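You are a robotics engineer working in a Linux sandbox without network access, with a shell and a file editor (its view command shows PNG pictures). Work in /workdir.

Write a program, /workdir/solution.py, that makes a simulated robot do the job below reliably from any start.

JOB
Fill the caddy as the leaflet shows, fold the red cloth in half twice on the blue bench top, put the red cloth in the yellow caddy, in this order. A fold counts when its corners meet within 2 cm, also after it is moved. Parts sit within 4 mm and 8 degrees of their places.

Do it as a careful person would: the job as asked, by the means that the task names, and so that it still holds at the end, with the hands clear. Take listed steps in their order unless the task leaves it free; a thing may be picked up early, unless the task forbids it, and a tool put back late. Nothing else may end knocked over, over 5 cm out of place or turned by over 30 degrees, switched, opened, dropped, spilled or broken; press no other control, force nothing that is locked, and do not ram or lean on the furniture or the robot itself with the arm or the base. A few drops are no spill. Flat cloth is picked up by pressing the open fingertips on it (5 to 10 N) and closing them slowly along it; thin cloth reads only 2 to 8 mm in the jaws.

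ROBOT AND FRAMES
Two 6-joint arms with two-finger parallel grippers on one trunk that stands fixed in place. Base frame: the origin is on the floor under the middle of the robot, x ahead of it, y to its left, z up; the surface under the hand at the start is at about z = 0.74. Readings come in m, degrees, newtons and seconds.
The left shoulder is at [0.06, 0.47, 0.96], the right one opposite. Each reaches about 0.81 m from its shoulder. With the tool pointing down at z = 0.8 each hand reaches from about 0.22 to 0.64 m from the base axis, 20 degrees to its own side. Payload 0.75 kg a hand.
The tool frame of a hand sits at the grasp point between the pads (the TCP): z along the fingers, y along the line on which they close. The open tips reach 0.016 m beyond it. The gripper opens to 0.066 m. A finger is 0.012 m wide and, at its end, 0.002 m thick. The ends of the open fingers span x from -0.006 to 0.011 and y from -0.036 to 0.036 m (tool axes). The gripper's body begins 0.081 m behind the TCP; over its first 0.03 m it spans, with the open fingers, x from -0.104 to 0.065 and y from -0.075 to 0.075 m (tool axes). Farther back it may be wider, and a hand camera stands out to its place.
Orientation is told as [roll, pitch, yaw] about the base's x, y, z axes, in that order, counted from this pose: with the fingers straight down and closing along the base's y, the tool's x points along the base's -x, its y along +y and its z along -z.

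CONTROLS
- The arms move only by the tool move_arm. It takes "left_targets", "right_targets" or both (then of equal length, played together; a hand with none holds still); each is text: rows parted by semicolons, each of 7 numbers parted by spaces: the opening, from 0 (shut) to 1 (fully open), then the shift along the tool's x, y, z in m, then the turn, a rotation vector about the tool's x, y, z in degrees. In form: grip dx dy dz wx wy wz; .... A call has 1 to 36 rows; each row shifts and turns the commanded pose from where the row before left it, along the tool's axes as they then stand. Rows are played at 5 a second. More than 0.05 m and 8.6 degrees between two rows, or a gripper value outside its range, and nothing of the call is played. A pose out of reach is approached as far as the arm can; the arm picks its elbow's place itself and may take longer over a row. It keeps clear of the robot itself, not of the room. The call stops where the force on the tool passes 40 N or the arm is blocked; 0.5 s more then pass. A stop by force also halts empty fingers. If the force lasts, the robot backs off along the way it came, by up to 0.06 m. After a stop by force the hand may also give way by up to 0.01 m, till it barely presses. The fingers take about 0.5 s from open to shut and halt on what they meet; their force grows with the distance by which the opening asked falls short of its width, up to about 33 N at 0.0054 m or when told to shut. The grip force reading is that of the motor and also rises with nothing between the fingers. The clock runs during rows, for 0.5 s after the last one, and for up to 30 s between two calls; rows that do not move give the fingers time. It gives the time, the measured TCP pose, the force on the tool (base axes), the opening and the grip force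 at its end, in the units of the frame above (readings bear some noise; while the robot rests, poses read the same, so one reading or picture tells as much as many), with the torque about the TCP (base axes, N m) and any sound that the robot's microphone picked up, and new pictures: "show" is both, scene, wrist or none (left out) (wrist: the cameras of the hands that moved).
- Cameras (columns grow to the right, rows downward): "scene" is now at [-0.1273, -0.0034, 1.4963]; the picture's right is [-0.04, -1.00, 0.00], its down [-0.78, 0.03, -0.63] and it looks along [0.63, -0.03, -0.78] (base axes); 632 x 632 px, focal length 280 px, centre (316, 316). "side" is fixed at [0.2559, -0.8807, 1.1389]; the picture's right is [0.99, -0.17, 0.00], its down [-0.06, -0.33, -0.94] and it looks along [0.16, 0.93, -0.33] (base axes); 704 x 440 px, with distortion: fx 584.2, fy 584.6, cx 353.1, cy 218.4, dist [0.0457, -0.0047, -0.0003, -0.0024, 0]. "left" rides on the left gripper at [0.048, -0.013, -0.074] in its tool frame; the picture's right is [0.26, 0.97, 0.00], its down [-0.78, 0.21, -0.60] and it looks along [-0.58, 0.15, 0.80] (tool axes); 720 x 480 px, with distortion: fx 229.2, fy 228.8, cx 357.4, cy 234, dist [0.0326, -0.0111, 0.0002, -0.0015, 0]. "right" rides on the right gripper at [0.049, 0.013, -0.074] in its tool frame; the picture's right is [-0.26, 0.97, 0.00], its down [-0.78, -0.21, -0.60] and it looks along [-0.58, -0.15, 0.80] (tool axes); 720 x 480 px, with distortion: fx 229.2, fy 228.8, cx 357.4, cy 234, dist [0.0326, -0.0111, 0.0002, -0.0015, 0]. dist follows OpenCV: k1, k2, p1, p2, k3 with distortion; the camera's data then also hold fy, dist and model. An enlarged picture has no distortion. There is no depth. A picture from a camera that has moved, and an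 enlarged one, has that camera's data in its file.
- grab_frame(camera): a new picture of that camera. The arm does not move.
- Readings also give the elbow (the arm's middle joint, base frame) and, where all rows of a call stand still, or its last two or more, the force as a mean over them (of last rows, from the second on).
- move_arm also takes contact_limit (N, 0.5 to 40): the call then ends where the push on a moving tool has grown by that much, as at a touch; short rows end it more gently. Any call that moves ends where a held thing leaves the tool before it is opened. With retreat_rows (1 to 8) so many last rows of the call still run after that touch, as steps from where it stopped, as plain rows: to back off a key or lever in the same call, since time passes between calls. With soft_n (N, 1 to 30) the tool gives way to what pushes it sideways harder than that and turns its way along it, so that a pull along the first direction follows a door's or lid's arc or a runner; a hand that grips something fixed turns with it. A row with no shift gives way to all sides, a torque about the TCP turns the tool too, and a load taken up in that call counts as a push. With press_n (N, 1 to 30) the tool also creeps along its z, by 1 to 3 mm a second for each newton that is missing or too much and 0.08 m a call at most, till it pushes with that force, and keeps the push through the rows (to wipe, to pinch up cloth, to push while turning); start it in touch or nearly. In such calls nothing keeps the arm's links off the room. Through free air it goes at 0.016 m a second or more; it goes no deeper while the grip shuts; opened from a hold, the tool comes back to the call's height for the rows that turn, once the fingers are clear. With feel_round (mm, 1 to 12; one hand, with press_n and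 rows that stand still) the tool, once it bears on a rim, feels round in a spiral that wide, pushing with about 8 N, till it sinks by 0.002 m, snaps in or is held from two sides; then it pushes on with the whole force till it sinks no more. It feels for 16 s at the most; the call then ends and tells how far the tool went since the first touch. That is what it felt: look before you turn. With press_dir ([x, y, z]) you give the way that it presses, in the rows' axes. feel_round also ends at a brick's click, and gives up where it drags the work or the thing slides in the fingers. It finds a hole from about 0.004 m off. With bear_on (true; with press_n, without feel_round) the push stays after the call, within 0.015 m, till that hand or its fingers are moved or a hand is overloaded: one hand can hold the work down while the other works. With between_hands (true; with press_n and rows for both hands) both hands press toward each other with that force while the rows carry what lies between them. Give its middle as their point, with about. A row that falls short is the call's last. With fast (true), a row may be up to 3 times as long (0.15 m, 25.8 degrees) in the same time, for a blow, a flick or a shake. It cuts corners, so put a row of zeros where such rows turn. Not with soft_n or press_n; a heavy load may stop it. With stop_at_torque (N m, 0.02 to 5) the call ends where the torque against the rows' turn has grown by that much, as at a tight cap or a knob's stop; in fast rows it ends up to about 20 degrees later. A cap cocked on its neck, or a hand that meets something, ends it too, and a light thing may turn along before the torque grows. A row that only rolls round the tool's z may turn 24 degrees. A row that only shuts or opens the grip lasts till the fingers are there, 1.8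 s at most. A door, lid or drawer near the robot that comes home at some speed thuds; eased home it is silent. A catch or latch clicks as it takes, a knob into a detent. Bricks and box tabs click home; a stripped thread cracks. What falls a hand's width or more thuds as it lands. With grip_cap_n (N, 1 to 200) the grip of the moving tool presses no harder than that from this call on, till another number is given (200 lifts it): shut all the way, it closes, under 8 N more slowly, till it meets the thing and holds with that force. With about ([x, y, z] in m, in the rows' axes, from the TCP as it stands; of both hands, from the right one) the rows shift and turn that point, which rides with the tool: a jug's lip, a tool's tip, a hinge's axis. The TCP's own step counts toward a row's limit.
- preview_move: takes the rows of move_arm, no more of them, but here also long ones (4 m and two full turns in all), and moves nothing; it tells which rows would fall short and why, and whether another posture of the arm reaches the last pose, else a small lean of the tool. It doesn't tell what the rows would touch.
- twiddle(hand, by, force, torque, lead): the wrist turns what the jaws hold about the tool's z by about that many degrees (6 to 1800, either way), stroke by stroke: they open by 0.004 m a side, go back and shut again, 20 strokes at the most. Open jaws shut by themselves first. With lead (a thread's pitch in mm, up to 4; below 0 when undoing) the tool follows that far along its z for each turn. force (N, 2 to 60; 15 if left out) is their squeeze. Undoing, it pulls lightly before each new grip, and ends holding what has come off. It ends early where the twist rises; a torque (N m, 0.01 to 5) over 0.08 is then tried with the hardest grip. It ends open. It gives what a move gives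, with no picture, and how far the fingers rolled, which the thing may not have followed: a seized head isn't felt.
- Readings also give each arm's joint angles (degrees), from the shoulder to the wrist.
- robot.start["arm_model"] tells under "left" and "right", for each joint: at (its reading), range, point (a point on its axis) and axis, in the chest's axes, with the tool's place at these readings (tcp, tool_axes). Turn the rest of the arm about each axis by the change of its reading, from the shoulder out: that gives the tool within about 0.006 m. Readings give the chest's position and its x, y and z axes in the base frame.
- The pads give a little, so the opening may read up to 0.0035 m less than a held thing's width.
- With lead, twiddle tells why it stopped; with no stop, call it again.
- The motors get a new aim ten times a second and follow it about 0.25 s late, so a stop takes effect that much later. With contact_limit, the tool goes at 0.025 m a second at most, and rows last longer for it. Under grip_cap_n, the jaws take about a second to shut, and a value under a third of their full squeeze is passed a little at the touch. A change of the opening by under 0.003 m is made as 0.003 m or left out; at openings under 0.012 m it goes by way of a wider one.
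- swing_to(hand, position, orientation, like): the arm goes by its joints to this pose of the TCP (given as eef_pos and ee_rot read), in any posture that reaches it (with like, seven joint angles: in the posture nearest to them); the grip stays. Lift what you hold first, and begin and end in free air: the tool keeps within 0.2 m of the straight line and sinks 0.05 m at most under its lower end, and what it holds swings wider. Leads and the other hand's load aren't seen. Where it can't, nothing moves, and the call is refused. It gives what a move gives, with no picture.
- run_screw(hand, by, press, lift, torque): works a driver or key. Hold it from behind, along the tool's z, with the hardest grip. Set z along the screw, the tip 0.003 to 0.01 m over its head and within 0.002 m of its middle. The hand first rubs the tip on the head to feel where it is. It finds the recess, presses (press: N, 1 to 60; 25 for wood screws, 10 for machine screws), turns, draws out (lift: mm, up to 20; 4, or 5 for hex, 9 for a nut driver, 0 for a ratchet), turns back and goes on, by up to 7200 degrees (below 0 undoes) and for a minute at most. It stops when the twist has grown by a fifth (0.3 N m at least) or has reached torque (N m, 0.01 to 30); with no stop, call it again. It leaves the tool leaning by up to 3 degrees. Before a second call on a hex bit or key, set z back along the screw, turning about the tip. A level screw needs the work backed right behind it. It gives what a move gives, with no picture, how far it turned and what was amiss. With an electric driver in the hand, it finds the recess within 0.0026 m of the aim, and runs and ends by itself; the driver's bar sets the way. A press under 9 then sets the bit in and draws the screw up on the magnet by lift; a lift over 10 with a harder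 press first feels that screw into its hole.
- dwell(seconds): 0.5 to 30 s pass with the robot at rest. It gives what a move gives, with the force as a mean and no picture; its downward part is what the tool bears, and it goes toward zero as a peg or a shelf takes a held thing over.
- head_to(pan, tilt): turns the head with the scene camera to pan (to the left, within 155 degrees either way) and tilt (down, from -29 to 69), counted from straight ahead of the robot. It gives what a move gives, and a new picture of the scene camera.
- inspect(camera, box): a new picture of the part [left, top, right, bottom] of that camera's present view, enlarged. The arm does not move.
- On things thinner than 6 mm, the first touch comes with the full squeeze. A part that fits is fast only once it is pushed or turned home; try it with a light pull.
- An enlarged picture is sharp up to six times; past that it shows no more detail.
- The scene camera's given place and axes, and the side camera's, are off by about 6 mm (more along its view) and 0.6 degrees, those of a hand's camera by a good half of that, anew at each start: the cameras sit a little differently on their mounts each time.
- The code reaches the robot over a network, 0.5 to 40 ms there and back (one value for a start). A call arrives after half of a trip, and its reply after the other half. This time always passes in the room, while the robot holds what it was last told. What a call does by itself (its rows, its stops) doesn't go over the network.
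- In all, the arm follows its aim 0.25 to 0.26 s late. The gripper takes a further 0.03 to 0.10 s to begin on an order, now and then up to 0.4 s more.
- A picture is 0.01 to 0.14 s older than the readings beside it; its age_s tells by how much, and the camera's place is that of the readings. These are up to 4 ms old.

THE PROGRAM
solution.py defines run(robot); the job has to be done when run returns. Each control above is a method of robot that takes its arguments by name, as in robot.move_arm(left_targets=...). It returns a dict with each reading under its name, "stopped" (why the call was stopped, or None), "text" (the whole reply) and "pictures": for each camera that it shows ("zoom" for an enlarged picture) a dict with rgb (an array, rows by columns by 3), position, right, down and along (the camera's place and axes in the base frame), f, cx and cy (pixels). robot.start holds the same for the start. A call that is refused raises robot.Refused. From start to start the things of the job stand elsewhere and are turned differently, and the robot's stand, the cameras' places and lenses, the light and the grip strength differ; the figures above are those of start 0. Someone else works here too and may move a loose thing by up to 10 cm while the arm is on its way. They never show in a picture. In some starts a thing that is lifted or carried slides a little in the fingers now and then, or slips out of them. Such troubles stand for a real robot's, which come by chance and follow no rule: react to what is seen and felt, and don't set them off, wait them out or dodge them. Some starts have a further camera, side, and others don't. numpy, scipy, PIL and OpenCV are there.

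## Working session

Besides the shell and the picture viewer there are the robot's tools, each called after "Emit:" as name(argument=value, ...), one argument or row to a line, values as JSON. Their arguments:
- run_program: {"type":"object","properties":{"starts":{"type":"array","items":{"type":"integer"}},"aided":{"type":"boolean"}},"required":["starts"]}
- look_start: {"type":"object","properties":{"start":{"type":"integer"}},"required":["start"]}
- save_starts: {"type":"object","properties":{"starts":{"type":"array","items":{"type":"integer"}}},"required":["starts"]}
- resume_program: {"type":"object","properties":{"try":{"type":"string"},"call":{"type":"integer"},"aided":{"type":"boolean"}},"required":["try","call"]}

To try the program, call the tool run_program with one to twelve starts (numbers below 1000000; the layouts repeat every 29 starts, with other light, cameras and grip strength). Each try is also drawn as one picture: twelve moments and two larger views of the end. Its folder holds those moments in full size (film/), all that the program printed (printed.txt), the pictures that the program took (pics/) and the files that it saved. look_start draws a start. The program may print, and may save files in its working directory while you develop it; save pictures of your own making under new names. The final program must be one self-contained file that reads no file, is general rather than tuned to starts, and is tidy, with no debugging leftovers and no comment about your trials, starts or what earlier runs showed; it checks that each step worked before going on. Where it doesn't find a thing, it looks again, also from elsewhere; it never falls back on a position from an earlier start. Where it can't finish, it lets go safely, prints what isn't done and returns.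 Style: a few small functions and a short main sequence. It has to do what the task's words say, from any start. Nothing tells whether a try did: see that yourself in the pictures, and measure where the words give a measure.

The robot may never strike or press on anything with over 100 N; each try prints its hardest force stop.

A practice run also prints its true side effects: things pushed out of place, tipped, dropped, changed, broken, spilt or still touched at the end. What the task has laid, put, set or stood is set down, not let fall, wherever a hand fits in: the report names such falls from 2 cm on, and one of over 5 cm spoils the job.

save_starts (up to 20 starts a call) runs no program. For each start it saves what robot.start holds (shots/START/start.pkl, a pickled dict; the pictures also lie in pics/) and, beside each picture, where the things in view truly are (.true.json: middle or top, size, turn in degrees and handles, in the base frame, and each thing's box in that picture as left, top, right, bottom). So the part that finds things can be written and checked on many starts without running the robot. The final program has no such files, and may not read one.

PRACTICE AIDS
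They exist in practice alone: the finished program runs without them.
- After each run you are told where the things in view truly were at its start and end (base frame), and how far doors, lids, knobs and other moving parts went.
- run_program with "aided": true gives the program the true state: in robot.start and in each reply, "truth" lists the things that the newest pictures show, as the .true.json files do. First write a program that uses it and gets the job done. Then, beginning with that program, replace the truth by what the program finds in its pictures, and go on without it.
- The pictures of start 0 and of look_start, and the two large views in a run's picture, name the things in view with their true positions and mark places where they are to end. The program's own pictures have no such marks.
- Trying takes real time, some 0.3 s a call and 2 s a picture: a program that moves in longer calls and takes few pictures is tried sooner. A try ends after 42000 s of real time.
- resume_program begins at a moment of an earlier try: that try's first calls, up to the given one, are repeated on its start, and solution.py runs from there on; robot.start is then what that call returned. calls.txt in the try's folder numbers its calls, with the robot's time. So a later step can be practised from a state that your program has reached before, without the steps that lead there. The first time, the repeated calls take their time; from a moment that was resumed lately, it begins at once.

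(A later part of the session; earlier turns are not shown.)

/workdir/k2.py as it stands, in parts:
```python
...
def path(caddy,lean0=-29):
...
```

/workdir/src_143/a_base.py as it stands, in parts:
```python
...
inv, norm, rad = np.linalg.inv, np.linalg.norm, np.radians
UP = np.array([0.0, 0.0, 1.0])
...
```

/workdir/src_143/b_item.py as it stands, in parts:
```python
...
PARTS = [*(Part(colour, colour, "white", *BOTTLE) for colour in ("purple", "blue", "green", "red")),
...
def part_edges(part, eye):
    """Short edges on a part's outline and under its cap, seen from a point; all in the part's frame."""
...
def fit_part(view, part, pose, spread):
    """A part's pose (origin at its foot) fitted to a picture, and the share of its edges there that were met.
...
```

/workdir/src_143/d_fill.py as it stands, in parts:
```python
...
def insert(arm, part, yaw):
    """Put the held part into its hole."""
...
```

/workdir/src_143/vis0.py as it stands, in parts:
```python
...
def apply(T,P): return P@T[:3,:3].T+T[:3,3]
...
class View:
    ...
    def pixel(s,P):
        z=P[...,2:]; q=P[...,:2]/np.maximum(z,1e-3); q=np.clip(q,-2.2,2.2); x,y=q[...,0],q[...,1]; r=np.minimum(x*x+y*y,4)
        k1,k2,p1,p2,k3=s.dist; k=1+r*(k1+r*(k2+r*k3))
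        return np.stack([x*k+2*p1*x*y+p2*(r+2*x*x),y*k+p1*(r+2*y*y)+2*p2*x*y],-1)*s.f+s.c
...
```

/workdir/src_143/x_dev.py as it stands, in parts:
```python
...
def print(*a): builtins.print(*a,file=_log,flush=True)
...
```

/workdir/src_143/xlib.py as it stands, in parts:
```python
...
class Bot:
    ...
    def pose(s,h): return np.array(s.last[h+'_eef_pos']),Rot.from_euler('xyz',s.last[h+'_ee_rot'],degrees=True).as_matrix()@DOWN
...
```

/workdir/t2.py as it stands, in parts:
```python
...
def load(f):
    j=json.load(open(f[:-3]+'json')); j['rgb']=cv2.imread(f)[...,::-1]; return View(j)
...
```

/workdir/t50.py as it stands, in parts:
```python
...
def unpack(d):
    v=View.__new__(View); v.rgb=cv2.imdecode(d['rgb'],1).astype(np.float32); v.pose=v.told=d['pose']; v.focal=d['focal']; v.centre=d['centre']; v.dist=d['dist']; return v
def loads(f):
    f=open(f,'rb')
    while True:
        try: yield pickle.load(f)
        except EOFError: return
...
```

```bash
cd /workdir && cat t50.py; cat t70.py; cat src/x_dev2.py | head -70; sed -n 1,68p src/b_item.py
```

```text
import sys,pickle,types
src=''.join(open(f'/workdir/src/{n}.py').read() for n in 'a_base b_view b_item c_arm d_fill e_haul f_fold'.split())
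exec(src)
np.set_printoptions(precision=3,suppress=True,linewidth=170)
def unpack(d):
    v=View.__new__(View); v.rgb=cv2.imdecode(d['rgb'],1).astype(np.float32); v.pose=v.told=d['pose']; v.focal=d['focal']; v.centre=d['centre']; v.dist=d['dist']; return v
def loads(f):
    f=open(f,'rb')
    while True:
        try: yield pickle.load(f)
        except EOFError: return
if __name__=='__main__':
  for s in sys.argv[1:]:
    for d in loads(f'runs/{s}/pinch.pkl'):
        c=Cloth(unpack(d['before'])); print(s,c.corners[:,:2].tolist())
        for near,far,side in ((0,3,1),(1,2,-1)):
            outward,farward=c.leftward*side,unit(c.corners[far]-c.corners[near])
            p=c.corners[[near,far]].mean(0)-outward*.036
            print(side,(c.rim(p,farward)-p)@farward,(c.rim(p,-farward)-p)@farward)
        cv2.imwrite('v/a.png',c.view.rgb[...,::-1])
from t50 import *
tiles=[]
for spec in sys.argv[1:]:
    n,k,idx=spec.split(':'); part=[p for p in PARTS if p.name.startswith(k)][0]
    H=[d for d in loads(f'runs/{n}/d.pkl') if d['tag']=='held' and d['k']==part.name and norm((d['fit']-seat(d['caddy'],part))[:2,3])<.012]
    d=H[int(idx)]; v=unpack(d); eye,_,met=fit_caddy(v,d['caddy']); im=v.rgb.astype(np.uint8)[...,::-1].copy(); K=3
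    im=cv2.resize(im,None,fx=K,fy=K,interpolation=cv2.INTER_CUBIC)
    e,_=caddy_edges(apply(inv(d['caddy']),eye[:3,3])); P=v.pixel(apply(d['caddy'],e),eye)[0]
    for p,m in zip(P,met):
        if np.isfinite(p).all(): cv2.circle(im,tuple(((p+.5)*K).astype(int)),2,(255,0,0) if m else (0,0,255),-1)
    for p in v.pixel(apply(d['fit'],part_edges(part,apply(inv(d['fit']),v.pose[:3,3]))))[0]: cv2.circle(im,tuple(((p+.5)*K).astype(int)),1,(0,255,0),-1)
    c=(v.pixel(d['fit'][:3,3])*K).astype(int)+[0,40]; t=cv2.getRectSubPix(im,(480,480),tuple(c.astype(float))); tiles.append(t); print(spec,len(H),d['truth'].get('tilt'),v.rgb.shape,v.focal)
while len(tiles)%3: tiles.append(tiles[0]*0)
cv2.imwrite('v/a.png',np.vstack([np.hstack(tiles[i:i+3]) for i in range(0,len(tiles),3)]))
V=dict(off=.0035,tilt=6,most=41,skip=0,tab=.024,gx=.06,hz=.003,hn=4,ex=.008,ey=.002)
def own(cell): return apply(cell.G, TRUTH['red cloth']['own_corners'])
def spread(c): return int(round(1e3*max(norm(a-b) for a in c for b in c)))
def mm(x): return (np.array(x)*1e3).round().astype(int).tolist()
def cloth_truth(cell,tag,seen=None,pic=False,F=None):
    if not TRUTH: return
    if pic:
        m=apply(cell.G,TRUTH['red cloth']['centre']); t=cell.left.tip(); m=(m+t)/2 if t[2]<1.06 else m; m[2]=.8; cell.scene(m+np.array([[-.15,.25,-.06],[.15,-.25,0],[.15,.2,.14],[-.15,-.25,-.06]]))
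    c=own(cell); t=TRUTH['red cloth']
    print('C',tag,cell.reply['time_s'],mm(c[0]-[0,0,BENCH]),'rel',mm(c[1:]-c[0]),'S',spread(c),'pairs',spread(c[[0,3]]),spread(c[[1,2]]),t['top_z'],t['lies_open'],
      '' if F is None else ('inF',mm(apply(inv(F),c)[:,:2].mean(0)),mm(apply(inv(F),apply(cell.G,t['corners']))[:,:2])))
    if seen is not None: print('  seen',mm((seen.corners-apply(cell.G,t['corners'])[[np.argmin(norm(apply(cell.G,t['corners'])-k,axis=1)) for k in seen.corners]])[:,:2]),'box-own',mm((seen.corner(0)-c[0])[:2]),mm((seen.corner(1)-c[1])[:2]),'size',mm([seen.depth,seen.width]),round(np.degrees(heading(seen.ahead))))
def intool(arm):
    if TRUTH: print('  tool',mm(apply(inv(arm.hand()@TIP),own(arm.cell))),arm.reading('finger_gap'),arm.reading('gripper_force'))
def caddy_truth(cell,pose):
    if not TRUTH: return
    t=TRUTH['yellow caddyT']; T=cell.G@frame(turn(UP*rad(t['yaw'])),(*t['top'][:2],BENCH))@frame(origin=(.028,0,0))
    print('caddy',T[:2,3],t['yaw'],'off plan',(gap(pose,T)*U).round()[[0,1,5]],'seen',(gap(T,cell.caddy)*U).round()[[0,1,5]],[np.r_[e[0],e[2]].round().astype(int).tolist() for p in PARTS for e in [err(cell,p,seat(T,p))] if e])
def begin(robot,arms=(0,1)):
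    cell=Cell(robot); _note(robot.start); k=layout(); survey(cell); cell.G=to_scene(cell)
    for i in arms: calibrate(cell.arms[i]); cell.arms[i].park()
    return cell,k
def save(cell,name='state'):
    if not TRUTH: return
    cell.clear(); cell.left.swing(tool_pose((0.27,0.62,1.085),rad(35))); print('SAVE',name,cell.reply['time_s']); pickle.dump(dict(start=getattr(cell,'first',cell.robot.start),more=getattr(cell,'more',{}),errors=[(a.errors,a.doubt,a.aim,a.leaning) for a in cell.arms],caddy=cell.caddy,G=cell.G,se=cell.scene_error,pan=round(cell.reply['head pan, tilt'][0]/10)*10),open(name+'.pkl','wb'))
def start_no(robot):
    import glob
    for f in glob.glob('/workdir/shots/*/start.pkl'):
        s=pickle.load(open(f,'rb'))
        if s['left_joint angles']==robot.start['left_joint angles'] and np.allclose(s['pictures']['scene']['position'],robot.start['pictures']['scene']['position'],atol=1e-5): return int(f.split('/')[-2])
    return -1
def inF(cell,tag,F,pic=False):
    if not TRUTH: return
    if pic: cell.scene(apply(F,[[-.18,.03,0],[.05,-.42,0],[.05,.03,.2],[-.18,-.42,0]]))
    c=apply(inv(F),own(cell)); print('F',tag,mm(c[[0,3,1,2]]),'d',mm((c[[0,3]].mean(0)-c[[1,2]].mean(0))[:2]),'S',spread(c),cell.left.reading('finger_gap'))
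def ab(cell,poses):
    if not TRUTH: return
    cell.view=cell.scene(box_round(cell.cloth.outline,.04)); c=own(cell); out=[]
    for arm,n,f in ((cell.left,0,3),(cell.right,1,2)):
        u=unit(c[f]-c[n]); t=arm.tip(); out.append(np.array([(t-c[n])@u,(c[f]-t)@u]))
    return np.array(out)
def pack(v): return dict(rgb=cv2.imencode('.png',v.rgb.astype(np.uint8))[1],pose=v.pose,focal=v.focal,centre=v.centre,dist=v.dist)
def pinch_note(cell,poses,A):
    if not TRUTH: return
    C=ab(cell,poses)
    print('Q',*[f"| t{np.degrees(np.arccos(-poses[a][2,2])):.0f} {mm(A[i,0]-A[i,1])} {mm(A[i]-C[i])} ={mm(C[i,0]-C[i,1])} g{a.reading('finger_gap')*1e4:.0f}" for i,a in enumerate(poses)])
    pickle.dump(dict(before=pack(cell.cloth.view),after=pack(cell.view),tips=[a.tip() for a in poses],own=own(cell),A=A,C=C,gaps=[a.reading('finger_gap') for a in poses]),open('pinch.pkl','ab'))
def lnote(cell,tag):
    if not TRUTH: return
    cell.scene([[.28,-.03,.74],[.6,-.03,.74],[.55,.25,.92],[.28,.25,.74]]); c=own(cell); l,r=cell.left.tip(),cell.right.tip()
    print('L',tag,'left',mm(c[0]-l),mm(c[3]-l),'right',mm(c[1]-r),mm(c[2]-r),'pairs',spread(c[[0,3]]),spread(c[[1,2]]),'bend',[round(float(a.bend(a.hand())),2) for a in cell.arms])
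# ---------------------------------------------------------------- the parts

Part = collections.namedtuple("Part", "name cap body height radius shoulder cap_radius cap_foot grip shiny", defaults=[False])
BOTTLE = (0.085, 0.0177, 0.06, 0.0135, 0.07, 0.087)
PEN = (0.125, 0.0067, 0.1, 0.0077, 0.1, 0.114)
PARTS = [*(Part(colour, colour, "white", *BOTTLE) for colour in ("purple", "blue", "green", "red")),
         Part("spirit", "black", "black", 0.089, 0.0124, 0.062, 0.0095, 0.072, 0.089, shiny=True),
         Part("thermometer", "orange", "grey", *PEN, shiny=True), Part("marker", "black", "black", *PEN)]

UPRIGHT = [np.eye(3)]               # the axes of a part that stands, and of one that has fallen over
LYING = [turn(UP * yaw) @ turn([0, np.pi / 2, 0]) for yaw in rad(np.arange(0, 360, 6))]

PALETTE = [                         # how things show, in shade and in gloss
    ("bench", 130, 155, 180), ("bench", 158, 176, 200), ("white", 215, 215, 215), ("grey", 115, 120, 132),
    ("black", 55, 52, 56), ("black", 85, 84, 90), ("yellow", 200, 175, 50), ("yellow", 235, 225, 150),
    ("yellow", 160, 130, 30), ("orange", 225, 135, 50), ("orange", 230, 160, 95), ("purple", 170, 88, 208),
    ("purple", 170, 122, 205), ("blue", 70, 125, 215), ("blue", 105, 155, 230), ("green", 80, 187, 117),
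    ("green", 104, 182, 146), ("red", 217, 86, 85), ("red", 225, 135, 133)]


def colours(view):
    """For each pixel, the name of the nearest colour of the palette; the bench sets the white balance."""
    def tone(rgb):
        return np.log(np.asarray(rgb) + 12) @ [[1.6, 0, 0.15], [-1.6, 1, 0.15], [0, -1, 0.15]]

    ahead = view.on_plane(np.indices(view.rgb.shape[:2])[::-1].transpose(1, 2, 0), BENCH)[..., 0]
    bench = view.rgb[(view.rgb[..., 2] > 1.1 * view.rgb[..., 0] + 5) & (ahead > 0.25) & (ahead < 0.85)]
    gains = PALETTE[0][1:] / np.median(bench, 0) if len(bench) else np.ones(3)
    tones = tone(view.rgb * np.sqrt(gains * gains.mean()))
    return np.array([name for name, *_ in PALETTE])[np.argmin([norm(tones - tone(rgb), axis=2) for _, *rgb in PALETTE], 0)]


def coverage(view, mask, feet, axis, heights, widths):
    """For each foot of a part, the share of points at these heights and sideways offsets that fall on the mask."""
    sides = unit(np.cross(axis, feet - view.pose[:3, 3]))[:, None]
    height, width = np.array(list(itertools.product(heights, widths))).T[..., None]
    return np.nan_to_num(sample(mask.astype(np.float32), view.pixel(feet[:, None] + axis * height + sides * width))).mean(1)


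def likeness(view, masks, part, feet, axis):
    """For each foot, how well the colours on and round the part's cap and body fit, from 0 to 1."""
    def share(which, heights, widths):
        return coverage(view, masks[which], feet, axis, heights, widths)

    cap, body = np.linspace(part.cap_foot, part.height, 4), np.linspace(part.height - 0.08, part.cap_foot - 0.025, 5)
    inside, outside = np.array([-0.7, 0, 0.7]), np.array([-1, 1])
    return (share(0, cap, inside * part.cap_radius) * (0.4 + 0.6 * share(1, body, inside * part.radius))
            * (1 - share(0, cap, outside * (part.cap_radius + 0.004)))
            * (1 - share(0, [part.height + 1.5 * part.cap_radius + 0.004], inside * part.cap_radius) / 2)
            * (1 - share(1, body, outside * (part.radius + 0.004))))


def find_part(view, part, attitudes):
    """The likeliest poses of a part in a picture, best first; it is UPRIGHT or LYING."""
    tones = colours(view)
    masks, cap = (tones == part.cap, tones == part.body), (part.cap_foot + part.height) / 2
    height = BENCH + 0.002 + (cap if attitudes is UPRIGHT else part.radius)
    caps = view.on_plane(np.argwhere(masks[0][::2, ::2])[:, ::-1] * 2, height)
    caps = caps[(caps[:, 0] > 0.17) & (caps[:, 0] < 0.8)][:30000]
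    caps = caps[::1 + len(caps) * len(attitudes) // 200000]
    scores = np.array([likeness(view, masks, part, caps - axes[:, 2] * cap, axes[:, 2]) for axes in attitudes if len(caps)])
    for _ in range(4):
        if scores.max(initial=0) > 0.15:
            which, where = np.unravel_index(scores.argmax(), scores.shape)
            yield frame(attitudes[which], caps[where]) @ frame(origin=-UP * cap)
            scores = scores * (norm(caps - caps[where], axis=1) > 0.03)
```

```bash
cd /workdir && cat > t90.py <<'E'
from t50 import *
tiles=[]
for spec in sys.argv[1:]:
    n,k,idx=spec.split(':'); part=[p for p in PARTS if p.name.startswith(k)][0]
    H=[d for d in loads(f'runs/{n}/d.pkl') if d['tag']=='held' and d['k']==part.name]
    d=H[int(idx)]; v=unpack(d); im=v.rgb.astype(np.uint8)[...,::-1].copy()
    for P,c in ((d['fit'],(0,255,0)),(d['guess'],(0,0,255))):
      for p in v.pixel(apply(P,part_edges(part,apply(inv(P),v.pose[:3,3]))))[0]: cv2.circle(im,tuple(((p+.5)).astype(int)),1,c,-1)
    t=np.zeros((500,720,3),np.uint8); t[:im.shape[0],:im.shape[1]]=im[:500,:720]; tiles.append(t); print(spec,len(H),d['truth'].get('tilt'),v.rgb.shape,v.focal)
while len(tiles)%2: tiles.append(tiles[0]*0)
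cv2.imwrite('v/a.png',np.vstack([np.hstack(tiles[i:i+2]) for i in range(0,len(tiles),2)]))
E
python3 t90.py 144_start281:th:0 144_start281:th:1
```

```text
144_start281:th:0 2 2 (482, 720, 3) [410.2 410.2]
144_start281:th:1 2 5 (482, 720, 3) [452.1 452.1]
```

View /workdir/v/a.png

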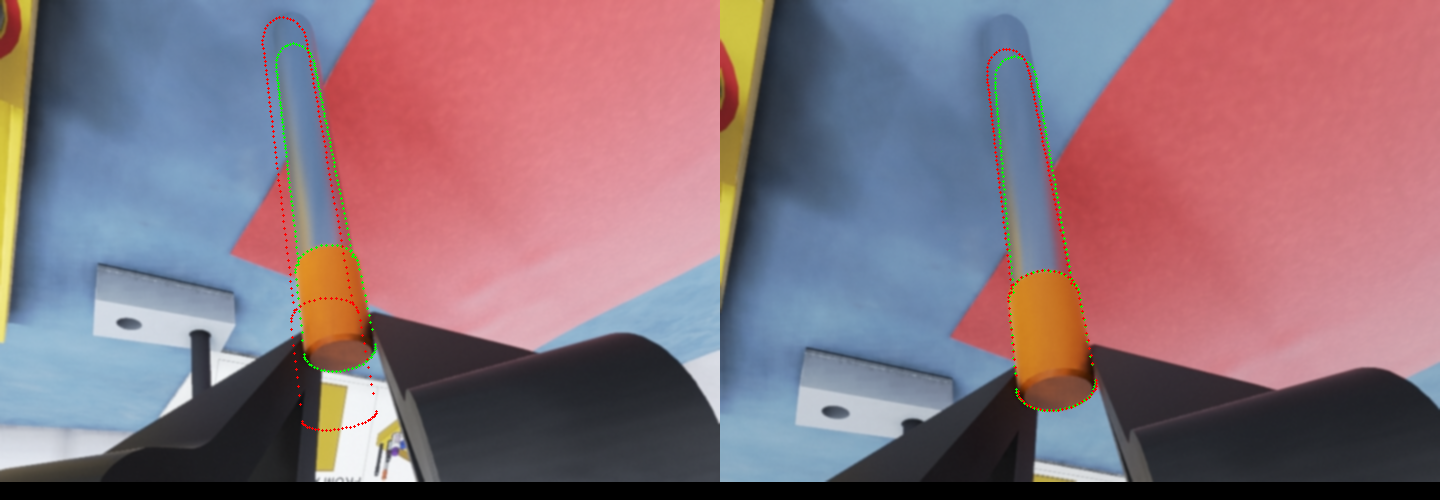

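```bash
cd /workdir && nproc && ls runs | sed 's/_start.*//' | sort -u | tail -40 | tr '\n' ' '; cat > t91.py <<'E'
from t50 import *
import glob,multiprocessing as mp
cv2.setNumThreads(1)
def work(f):
    out=[]
    try: D=[d for d in loads(f) if d['tag']=='held']
    except Exception: return out
    for i,d in enumerate(D):
        part=[p for p in PARTS if p.name==d['k']][0]
        dz=norm(apply(d['fit'],UP*part.height)-apply(d['guess'],UP*part.height)); dl=np.degrees(np.arccos(min(1,d['fit'][:3,2]@d['guess'][:3,2])))
        if (dz<.0055 and dl<3.5) or 'tilt' not in d['truth']: continue
        v=unpack(d); R=[]
        for sp in ((.004,.004,.004,.03,.03),(.008,.008,.02,.03,.03),(.008,.008,.02,.25,.25)):
            p,s=fit_part(v,part,d['guess'],sp)
            R.append((round(s,2),round(np.degrees(np.arccos(p[2,2])),1),round((apply(inv(d['guess'])@p,UP*part.height)[2]-part.height)*1e3)))
        out.append((f.split('/')[1],i,part.name[:3],d['truth']['tilt'],round(np.degrees(np.arccos(d['guess'][2,2])),1),R))
    return out
if __name__=='__main__':
    F=[f for f in sorted(glob.glob('runs/1[2-4]*/d.pkl')) if int(f[5:8])>=126]
    with mp.Pool(8) as P: O=sum(P.map(work,F),[])
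    pickle.dump(O,open('t91.pkl','wb')); print(len(F),len(O))
E
OMP_NUM_THREADS=1 OPENBLAS_NUM_THREADS=1 timeout 560 python3 t91.py && python3 - <<'E'
import pickle
O=pickle.load(open('/workdir/t91.pkl','rb'))
for o in O:
    R=o[5]
    if max(R[1][0],R[2][0])>R[0][0]+.08: print(*o[:5],*[' | %.2f %.1f %d'%r for r in R])
E
```

```text
2
103 104 105 106 107 108 109 110 111 112 114 115 116 117 118 119 120 121 122 123 124 125 127 128 129 130 131 132 133 134 135 136 137 138 139 140 141 142 143 144 114 40
130_start11 21 red 2 3.0  | 0.57 2.0 7  | 0.54 3.0 7  | 0.78 2.3 7
130_start12 2 spi 90 0.8  | 0.03 1.8 1  | 0.09 1.2 -20  | 0.24 7.3 -19
133_start12 2 pur 7 1.2  | 0.21 0.5 0  | 0.29 1.6 -13  | 0.36 10.1 -15
133_start2 0 gre 94 90.2  | 0.54 92.7 5  | 0.55 90.7 5  | 0.71 94.1 5
133_start5 20 mar 177 0.6  | 0.42 1.6 -3  | 0.40 1.4 -17  | 0.54 4.4 2
137_start266 24 the 5 0.5  | 0.64 2.0 7  | 0.66 2.3 7  | 0.73 2.8 7
138_start274 0 pur 0 0.3  | 0.74 0.2 -7  | 0.90 0.3 -9  | 0.92 0.3 -9
138_start276 14 spi 3 0.9  | 0.63 2.0 0  | 0.62 2.1 -1  | 0.80 3.2 0
138_start278 20 mar 6 0.3  | 0.54 3.0 3  | 0.57 1.8 4  | 0.77 6.9 0
138_start279 20 the 3 0.5  | 0.77 2.0 5  | 0.94 3.2 6  | 0.93 3.3 6
144_start281 12 spi 5 0.1  | 0.48 3.3 2  | 0.44 2.1 -1  | 0.62 3.6 2
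144_start281 15 the 2 0.2  | 0.48 1.4 3  | 0.76 2.3 -15  | 0.64 2.7 -11
144_start283 20 the 5 0.7  | 0.60 2.0 5  | 0.48 1.2 -1  | 0.85 5.5 7
144_start285 20 the 5 0.3  | 0.71 3.0 7  | 0.58 2.1 7  | 0.92 4.7 9
144_start288 20 the 3 0.3  | 0.56 1.7 5  | 0.77 2.5 10  | 0.88 3.6 10
144_start288 23 the 7 0.2  | 0.43 2.9 5  | 0.45 2.3 -4  | 0.58 13.0 7
144_start288 28 the 4 0.0  | 0.59 3.1 -3  | 0.65 0.2 9  | 0.82 3.3 9
144_start289 24 the 7 0.5  | 0.49 1.2 2  | 0.46 1.1 2  | 0.75 7.2 7
144_start292 12 spi 1 0.4  | 0.62 2.6 -2  | 0.80 0.9 -2  | 0.61 15.4 -18
144_start292 21 spi 11 0.1  | 0.51 1.7 1  | 0.51 0.8 -15  | 0.63 7.8 -1
```

```bash
cd /workdir && grep -H '^seated' runs/13[0-9]*/log.txt runs/14*/log.txt | awk '{n++; if ($3<0.45) print} END{print n}' | cut -c1-130; grep -H -B1 -A3 'felt-in' runs/13[0-9]*/log.txt runs/14*/log.txt | grep -E 'left|felt|opened|seated' | cut -c1-150 | tail -50; grep -h '^left' runs/13[6-9]*/log.txt runs/14*/log.txt | awk '$3>5' | sort -k3 -n | tr '\n' ';'; grep -n 'RIM\b.*=\|FLOOR.*=' src/*.py | head -3
```

```text
runs/134_start246/log.txt:seated thermometer 0.4 (array([-0. ,  0.5,  0.5]), 132, 0)
runs/136_start257/log.txt:seated marker 0.4 (array([-3. , -2.5, -0.5]), 124, 5)
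runs/136_start260/log.txt:seated thermometer 0.4 (array([0.4, 0.2, 0.5]), 36, 0)
runs/144_start289/log.txt:seated thermometer 0.22 (array([0.4, 0.2, 0.5]), 41, 0)
runs/144_start289/log.txt:seated thermometer 0.31 (array([0.4, 1.2, 0.5]), 43, 0)
runs/144_start289/log.txt:seated thermometer 0.2 (array([0.4, 1.2, 0.5]), 48, 0)
runs/144_start290/log.txt:seated marker 0.0 (array([ 13. , -17.5, -17.5]), 107, 22)
runs/144_start290/log.txt:seated marker 0.0 (array([ 14.3, -19.7, -17.5]), 102, 24)
824
runs/144_start283/log.txt-seated blue 1.0 (array([ 0.7, -0.1,  0.5]), 95, 0)
runs/144_start283/log.txt:felt-in thermometer 23.2
runs/144_start284/log.txt:felt-in purple -0.7
runs/144_start284/log.txt-opened r t 68.3 [ 0.585 -0.287  0.838] [ 0.   0.  -0.1  0.   0.   0. ] F [2.0, 0.3, 0.0] gap 0.0364 0.1
runs/144_start284/log.txt-seated purple 1.0 (array([ 0.1, -0.1,  0.5]), -177, 0)
runs/144_start285/log.txt:felt-in thermometer 21.1
runs/144_start285/log.txt:felt-in thermometer -4.6
runs/144_start285/log.txt-opened r t 334.2 [ 0.379 -0.305  0.85 ] [ 0.  0.  0.  0.  0. -0.] F [0.4, 0.3, -0.2] gap 0.0241 0.0
runs/144_start285/log.txt-seated thermometer 0.64 (array([0.6, 0.2, 0.5]), 58, 0)
runs/144_start287/log.txt:felt-in purple 0.1
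runs/144_start287/log.txt-opened r t 84.5 [ 0.571 -0.189  0.829] [ 0.1  0.4 -0.7  0.1 -0.   0. ] F [9.5, 5.5, 0.4] gap 0.0288 0.1
runs/144_start287/log.txt:felt-in blue 28.1
runs/144_start287/log.txt:felt-in blue -0.3
runs/144_start287/log.txt-opened r t 168.5 [ 0.576 -0.232  0.829] [ 0.1 -0.1  0.1 -0.1 -0.   0. ] F [-1.0, -0.5, 0.3] gap 0.0366 0.0
runs/144_start287/log.txt-seated blue 1.0 (array([-0. , -1. ,  0.5]), 59, 0)
runs/144_start287/log.txt:felt-in spirit 0.9
runs/144_start287/log.txt-opened r t 297.1 [ 0.579 -0.145  0.834] [ 0.  -0.   0.1 -0.1  0.1 -0. ] F [2.5, 0.9, -0.1] gap 0.029 0.1
runs/144_start287/log.txt-seated spirit 1.0 (array([-1. ,  0. ,  0.5]), 16, 0)
runs/144_start287/log.txt:felt-in thermometer 0.2
runs/144_start287/log.txt-opened r t 371.9 [ 0.555 -0.121  0.858] [-0.2  0.  -0.5  0.  -0.   0. ] F [3.1, 1.4, -0.3] gap 0.0256 0.1
runs/144_start287/log.txt-seated thermometer 0.89 (array([-1.5, -1. ,  0.5]), 175, 0)
runs/144_start287/log.txt:felt-in marker -0.0
runs/144_start287/log.txt-opened r t 454.1 [ 0.595 -0.113  0.845] [ -4.7  -1.8 -12.4  -0.7   1.3   0.3] F [4.5, 3.2, 3.7] gap 0.0256 0.1
runs/144_start287/log.txt-seated marker 0.96 (array([-1.5,  0. ,  0.5]), -147, 0)
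runs/144_start288/log.txt:felt-in spirit 0.8
runs/144_start288/log.txt-opened r t 219.2 [ 0.38  -0.293  0.832] [ 0.   0.1  0.  -0.  -0.  -0. ] F [1.4, 0.7, 0.4] gap 0.0287 0.1
runs/144_start288/log.txt-seated spirit 1.0 (array([-0.1,  0.5,  0.5]), 12, 0)
runs/144_start288/log.txt:felt-in thermometer 21.8
runs/144_start288/log.txt:felt-in thermometer 24.6
runs/144_start288/log.txt:felt-in thermometer 16.2
runs/144_start289/log.txt:felt-in spirit -0.2
runs/144_start289/log.txt-opened r t 211.7 [ 0.466 -0.429  0.832] [ 0.4 -0.3 -0.1 -0.1 -0.1  0. ] F [5.0, 0.3, 0.2] gap 0.0293 0.1
runs/144_start289/log.txt-seated spirit 0.99 (array([0.8, 0.6, 0.5]), -148, 0)
runs/144_start289/log.txt:felt-in thermometer 24.8
runs/144_start289/log.txt:felt-in thermometer 26.1
runs/144_start289/log.txt:felt-in marker 0.5
runs/144_start289/log.txt-opened r t 442.9 [ 0.452 -0.459  0.859] [-0.  -0.  -0.  -0.   0.   0.1] F [0.4, -1.0, -1.4] gap 0.0254 0.2
runs/144_start289/log.txt-seated marker 0.98 (array([-0.6, -0. ,  0.5]), 41, 0)
runs/144_start290/log.txt:felt-in marker -1.6
runs/144_start290/log.txt-opened r t 384.5 [ 0.548 -0.323  0.846] [ -3.8   5.1 -10.5  -0.1   1.3   0.3] F [-4.5, -2.1, 2.3] gap 0.0255 0.1
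runs/144_start290/log.txt-seated marker 0.0 (array([ 13. , -17.5, -17.5]), 107, 22)
runs/144_start291/log.txt:felt-in purple 0.8
runs/144_start291/log.txt-opened r t 65.7 [ 0.445 -0.299  0.829] [-0.  0. -0.  0.  0.  0.] F [-3.6, -0.7, -0.1] gap 0.0371 0.0
runs/144_start291/log.txt-seated purple 1.0 (array([-0.4,  0.6,  0.5]), -94, 0)
runs/144_start292/log.txt:felt-in red -0.1
runs/144_start292/log.txt-opened r t 191.8 [ 0.575 -0.163  0.823] [-4.1 -6.3 -5.8 -1.   1.3 -0.6] F [-8.9, -4.6, 1.7] gap 0.0372 0.2
runs/144_start292/log.txt-seated red 1.0 (array([-1.1,  1. ,  0.5]), -114, 0)
runs/144_start292/log.txt:felt-in spirit 26.1
runs/144_start292/log.txt:felt-in spirit 28.7
runs/144_start292/log.txt:felt-in spirit 27.4
left marker 5.4;left marker 5.6;left thermometer 11.6;left marker 12.1;left thermometer 12.1;left green 15.3;left spirit 15.9;left purple 16.3;left red 16.5;left red 16.9;left blue 17.2;left marker 18.6;left marker 18.9;left red 19.8;left marker 20.9;left red 21.2;left red 21.5;left blue 21.7;left red 22.4;left red 22.5;left red 22.6;left purple 23.8;left red 25.5;left thermometer 26.0;left purple 26.1;left blue 26.5;left spirit 26.5;left red 26.7;left green 26.8;left marker 26.8;left purple 26.9;left purple 27.1;left spirit 27.2;left spirit 27.3;left spirit 27.4;left spirit 27.6;left spirit 27.6;left spirit 27.7;left spirit 27.7;left spirit 27.8;left spirit 27.8;left purple 27.9;left spirit 27.9;left spirit 28.0;left blue 28.1;left red 28.2;left marker 28.3;left red 28.4;left thermometer 28.5;left spirit 28.6;left spirit 28.7;left marker 28.8;left marker 28.9;left thermometer 28.9;left thermometer 28.9;left thermometer 29.0;left thermometer 29.1;left marker 29.2;left thermometer 29.2;left marker 29.3;left marker 29.5;left spirit 29.5;left red 29.6;left thermometer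 29.7;left red 29.8;left thermometer 29.8;left thermometer 30.0;left thermometer 30.1;left thermometer 30.1;left thermometer 30.2;left thermometer 30.3;left marker 30.4;left thermometer 30.4;left thermometer 30.5;left thermometer 30.6;left thermometer 31.0;left blue 31.1;left thermometer 31.1;left thermometer 31.1;left thermometer 32.0;left thermometer 32.1;left marker 33.6;left blue 36.0;src/a_base.py:19:RIM = 0.034                         # height of the caddy's block of holes
src/a_base.py:21:FLOOR = 0.005                       # height of the caddy's floor
src/e9.py:23:        bay=apply(cell.caddy,[-.04,0,RIM+.02]); B=tool_pose(bay+UP*(h-.008),R.bearing(bay),tilt)
```

```bash
cd /workdir && cat st9.py | head -30; for r in 136 137 138 144; do echo $r $(grep -h '^left' runs/${r}_*/log.txt | awk '{n++; if ($3>24) m++; else if ($3>12) k++} END{print n,m,k}'); done; grep -A75 'loc thermometer' runs/144_start288/log.txt | grep -A200 'plan right \[ 0.3[0-9]* *-0.3' | grep -v '^  low' | cut -c1-190 | head -60
```

```text
import glob,re,collections,numpy as np
C=collections.defaultdict(list)
for d in sorted(glob.glob('runs/1[1-9][0-9]_*/log.txt')):
    n=d.split('/')[1]
    if n[:3] not in '115 117 121 134 136 137 138 139 140 141 142': continue
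    L=open(d).read().split('\n'); cur=collections.defaultdict(str); tilt={}
    for l in L:
        if l.startswith('plan'): t=re.findall(r'\[ *(-?\d+)',l)[1]; side=l.split()[1][0]
        if l.startswith('left '): p=l.split()[1]; cur[p]+='.' if float(l.split()[2])<12 else 'x%.1f'%float(l.split()[2]); tilt[p]=side+t
        if l.startswith('felt-in'): cur[p]+='+' if float(l.split()[2])<12 else '-'
    for p in cur: C[p if p in ('spirit','thermometer','marker') else 'bottle'].append((cur[p],n[:3]+'/'+n[9:],tilt[p],p))
for k,v in C.items():
    print(k,len(v),dict(collections.Counter(x[2] for x in v)),'\n  ',[f'{x[1]} {x[3][:2]} {x[2]} {x[0]}' for x in v if x[0]!='.'])
136 87 10 4
137 98 21 4
138 84 10 6
144 96 20 5
plan right [ 0.387 -0.328  0.745] [ 0. 50. 20.] 
take thermometer right 0.92 [ 0.4 -1.6  1.8  0.1 -0.4  0. ]
shut r t 266.0 [ 0.339 -0.162  0.856] [-0.5 -1.1 -2.2  0.  -0.3  0. ] F [0.9, 1.4, 6.7] gap 0.0147 24.3
held 1 0.9 0.92 [ 1.7  0.8 -0.8  0.2 -0.5  0. ] [ 1.8  0.9 -0.9  0.2 -0.5  0. ] foot [ -1.    0.  112.7] cap [-0.6  0.1 -1.3]
hole 192 [-0.2 -0.4  0.6 -0.  -0.  -0.1] [-0.1  0.6 -0.6]
held 1 0.9 0.91 [-0.   0.1 -0.4 -0.   0.1 -0. ] [-0.   0.1 -0.1  0.   0.   0. ] foot [ -1.1   0.1 113. ] cap [-0.8  0.  -1. ]
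  foot 0.32 [-5.7 -0.6  0.1]
hole 174 [ 0.4 -0.4  0.2 -0.   0.  -0.1] [-0.3  0.1  0.4]
held 2 0.73 0.89 [ 1.1  0.6 -1.8 -0.2  0.1  0. ] [ 4.7  3.3  0.3  1.7 -2.4  0. ] foot [  3.4   1.1 114.8] cap [-2.3 -0.3  0.9]
  foot 0.38 [-5.7 -0.6 -0.1]
hole 165 [ 0.7 -0.5  0.7 -0.   0.  -0.2] [-0.2  0.1 -0.5]
left thermometer 29.0
STOP 299.3 stopped in row 2 (right hand): it sank and bears again, or is held from two sides; the com [([0.3818, -0.3236, 0.8789], [0.7, 1.3, 2.6])]
TEXT 299.3 the right tool went since the first touch: [0.0021, -0.0036, -0.0074]
felt-in thermometer 21.8
held 3 0.55 0.88 [ 4.3  4.2  5.1  1.2 -1.3  0. ] [ 4.4  4.2 10.7  2.5 -2.6  0. ] foot [ -1.7   0.6 108. ] cap [-3.4 -0.2 -6. ]
hole 183 [ 3.2 -0.8 -2.4  0.1  0.5 -0.1] [-0.3 -0.3  3.5]
held 1 0.89 0.61 [-0.  -0.1  0.1 -0.  -0.  -0. ] [15.7  8.   1.7  4.  -7.8  0.1] foot [ -2.    0.5 102.3] cap [ -0.1   0.1 -11.7]
  foot 0.34 [-5.9 -0.6  0. ]
hole 180 [ 0.2 -0.2  0.3 -0.1 -0.1 -0.2] [ 0.4  0.2 -3.2]
held 2 0.68 0.85 [ 2.7  1.6 -1.3  0.4 -0.8  0. ] [ 4.9  3.5 -0.1  1.7 -2.4  0. ] foot [  0.8   1.  103.7] cap [ -1.4  -0.1 -10.3]
  foot 0.36 [-6.6 -0.6 -0.1]
hole 166 [ 0.4 -0.8  0.8 -0.   0.1 -0.2] [ 0.6  0.4 -0.3]
left thermometer 30.6
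STOP 321.6 stopped in row 2 (right hand): it sank and bears again, or is held from two sides; the com [([0.38, -0.3243, 0.8712], [0.0, 1.0, 1.3])]
TEXT 321.6 the right tool went since the first touch: [-0.0018, -0.0048, -0.0064]
felt-in thermometer 24.6
held 7 0.44 0.58 [-1.8  4.   4.9  2.1  1.6 -0. ] [ 19.6  13.6  10.5   7.9 -10.4  -0. ] foot [ 2.2  6.  97.6] cap [ -1.3  -1.2 -16.1]
hole 187 [ 1.  -0.4 -1.  -0.   0.2 -0.2] [-0.4 -0.3  1.8]
held 5 0.74 0.63 [-6.5 -2.9  1.3 -1.3  2.8 -0. ] [ 26.3  18.7  -8.   11.  -15.7  -0.3] foot [-12.6  -1.2  93.1] cap [  2.6   0.1 -19.9]
hole 141 [-0.5 -0.9 -0.6  0.  -0.3 -0.1] [-0.6 -0.  -0.7]
held 4 0.75 0.53 [-1.1 -0.5 -0.2 -0.3  0.6 -0. ] [ 7.6  2.9 -3.6  1.9 -4.9 -0. ] foot [-11.5  -0.7  93.5] cap [  2.4  -0.  -19.7]
hole 121 [-0.  -1.  -1.2  0.1 -0.1 -0.2] [ 0.5 -0.1  0.7]
left thermometer 30.3
TEXT 349.8 the right tool went since the first touch: [0.0033, 0.0034, -0.0142]
felt-in thermometer 16.2
held 7 0.39 0.48 [-3.8 -5.   4.6 -1.9  0.5 -0. ] [-4.1 -5.3  6.8 -2.6  1.3  0. ] foot [-5.7 -1.5 89.4] cap [  6.    1.4 -24. ]
hole 152 [ 0.2 -0.6 -2.8  0.1 -0.1 -0.2] [-0.3 -0.3  1.6]
held 5 0.49 0.47 [ 0.2 -0.8  0.9 -1.6  0.4 -0. ] [ -1.9  -1.1 -16.2   1.9  -0.3  -0. ] foot [-5.1 -2.2 88.5] cap [  3.5   2.2 -25. ]
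  foot 0.34 [0. 0. 0.]
hole 150 [-0.1 -0.6  0.1  0.  -0.1 -0.2] [ 0.4  0.3 -2.9]
held 4 0.59 0.82 [-3.  -1.7 -2.7 -1.5  2.8 -0. ] [-1.8 -0.9  8.8 -1.6  2.9 -0. ] foot [-2.2 -1.1 91.6] cap [  0.7   1.  -22.4]
  foot 0.72 [0. 0. 0.]
hole 147 [ 0.6 -0.2 -0.3 -0.1 -0.  -0.1] [-0.5  0.   0.4]
```

```bash
cd /workdir && python3 t70.py 144_start288:th:2 144_start288:th:5 144_start289:th:2 144_start283:th:2 144_start292:sp:2 144_start292:sp:5
```

```text
144_start288:th:2 11 2 (482, 720, 3) [400.8 400.8]
144_start288:th:5 11 2 (482, 720, 3) [367.9 367.9]
144_start289:th:2 15 1 (482, 720, 3) [376.5 376.5]
144_start283:th:2 6 3 (482, 720, 3) [415.4 415.4]
144_start292:sp:2 12 7 (482, 720, 3) [442.6 442.6]
144_start292:sp:5 12 6 (482, 720, 3) [442.3 442.3]
```

View /workdir/v/a.png

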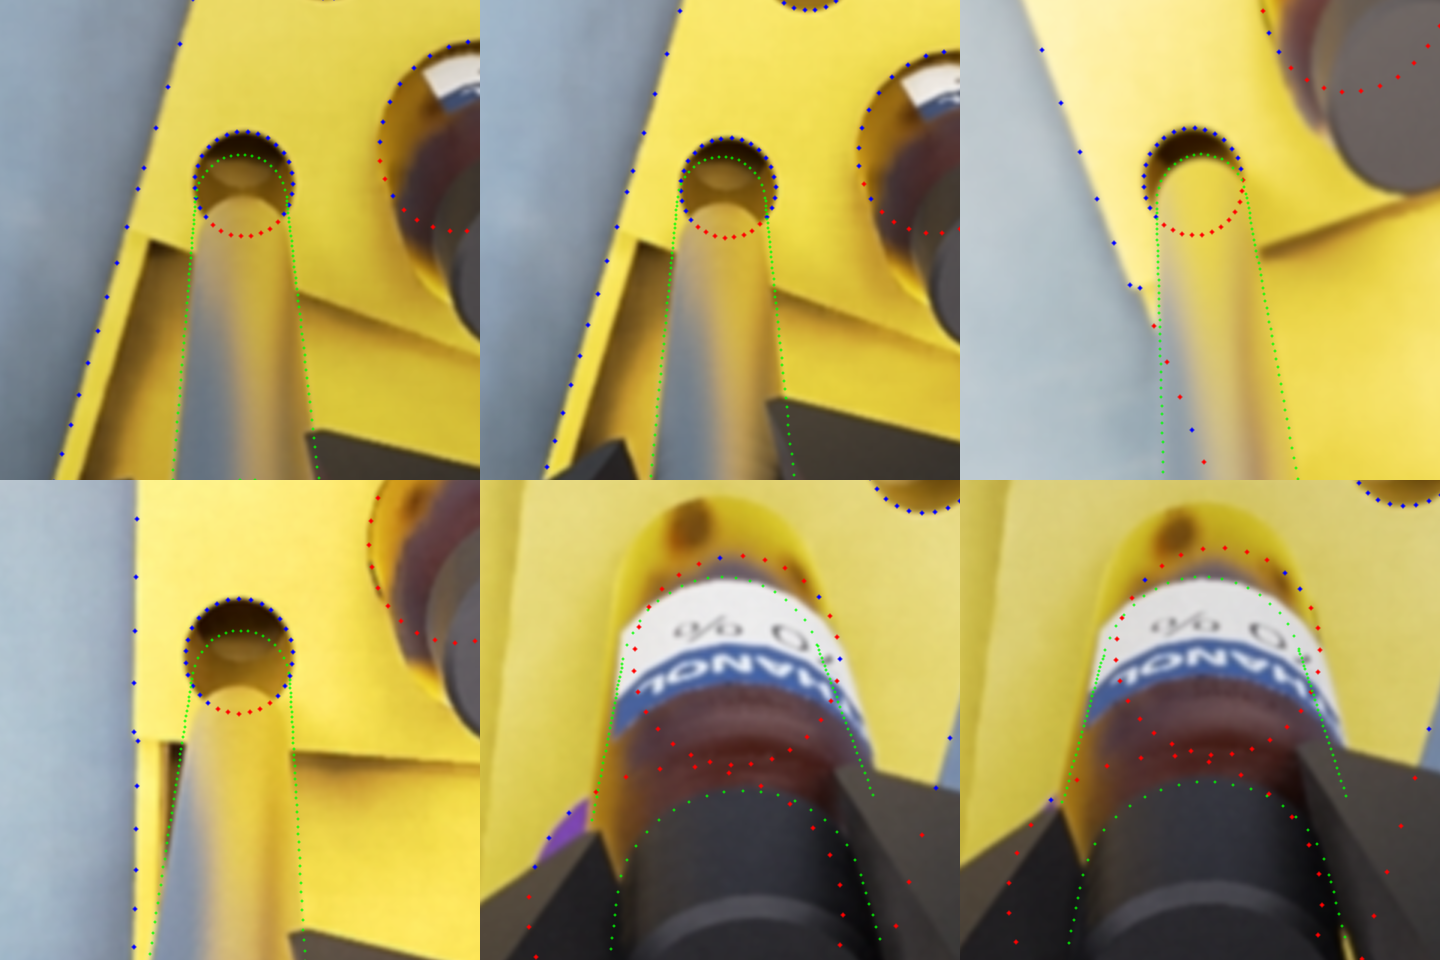

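```bash
cd /workdir && cat t83.py; cat t86.py | head -50; python3 - <<'E'
import sys; sys.argv=['x']; sys.path.insert(0,'/workdir')
from t50 import *
d=[d for d in loads('runs/144_start288/d.pkl') if d['tag']=='held'][20]; print(d['truth'])
E
grep -n -A16 'def part_edges' src/b_item.py
```

```text
from t50 import *
import t50,copy
S=pickle.load(open('heldseq.pkl','rb'))
S=[s for i,s in enumerate(S) if s['k'] in ('spirit','thermometer','marker') or s['left']>12]
part_of={p.name:p for p in PARTS}
def contrast(a,b):
    a,b=(x.reshape(*x.shape[:-1],-1,3) for x in (a,b))
    c=norm(a-b,axis=-1)/(0.0125*(a+b).mean(-1)+2)
    return np.expm1(np.log1p(c).mean(-1))
t50.contrast=contrast
def joint(seq):
    V=[unpack(d) for d in seq]
    for v,d in zip(V,seq): v.pose=inv(d['hand'])@v.pose
    v=V[-1]; rays=np.insert((np.indices(v.rgb.shape[:2])[::-1].transpose(1,2,0)-v.centre)/v.focal,2,1,-1)
    v.rgb=np.concatenate([v.rgb]+[sample(o.rgb,o.pixel(apply(v.pose,rays))) for o in V[:-1]],2)
    return v
if __name__=='__main__':
  R=[]; half=int(sys.argv[1])
  for i,s in list(enumerate(S))[half::2]:
    part=part_of[s['k']]; v=joint(s['seq'])
    sg=[inv(d['hand'])@d['fit'] for d in s['seq'][::-1]]+[inv(s['seq'][0]['hand'])@s['seq'][0]['guess']]
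    med=min(sg,key=lambda h:sum(norm((h-o)[:3,3]) for o in sg))
    R.append(dict(i=i,med=med,a=fit_part(v,part,med,(0.001,0.001,0.001,0.008,0.008)),b=fit_part(v,part,med,(0.003,0.003,0.006,0.07,0.07))))
  pickle.dump(R,open(f't83_{half}.pkl','wb'))
from t50 import *
s=pickle.load(open('shots/10/start.pkl','rb')); cell=Cell(types.SimpleNamespace(start=s)); a=cell.right
for z in (0,0.035,0.09):
    p=a.raised(grasp(PARTS[5],np.array([0.461,-0.11,0.745]),rad(40),rad(44)),z)
    print(np.degrees(a.posture(p)),a.bend(p),a.bend(p@frame(origin=(0,0,-.055))),a.stretch(p))
print(np.degrees(a.limits))
a=cell.left
for z in (0,0.035,0.09):
    p=a.raised(grasp(PARTS[5],np.array([0.402,-0.061,0.741]),rad(300),rad(30)),z)
    print(p[:3,3],np.degrees(a.posture(p)),a.bend(p),a.bend(p@frame(origin=(0,0,-.055))),a.stretch(p))
{'name': 'thermometer case', 'centre': [0.382, -0.321, 0.898], 'size': [0.016, 0.016, 0.125], 'yaw': -148.0, 'tilt': 3, 'foot_top_z': [0.835, 0.961]}
92:def part_edges(part, eye):
93-    """Short edges on a part's outline and under its cap, seen from a point; all in the part's frame."""
94-    facing, edges = heading(eye), []
95-    for radius, low, high in ((part.radius, 0.001, part.shoulder), (part.cap_radius, part.cap_foot, part.height - 0.001)):
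96-        half = np.arccos(min(radius / norm(eye[:2]), 1))
97-        for side, z in itertools.product((-half, half), np.arange(low + 0.002, high - 0.002, 0.002)):
98-            edges.append([along(facing + side) * radius + UP * (z + end) for end in (0, 0.0005)])
99-        rims = [(low, eye[2] > 0 or low > 0.001)] + [(high, eye[2] < high)] * (low > 0.001)
100-        for z, near in rims:
101-            for angle in np.linspace(-half, half, 20) if near else np.linspace(half, 2 * np.pi - half, 28):
102-                edges.append([along(facing + angle + end) * radius + UP * z for end in (-0.02, 0.02)])
103-    return np.transpose(edges, (1, 0, 2))
104-
105-
106-def contrast(before, after):
107-    """Over 1 where two colours differ clearly."""
108-    return norm(before - after, axis=-1) / (0.0125 * (before + after).mean(-1) + 2)
```

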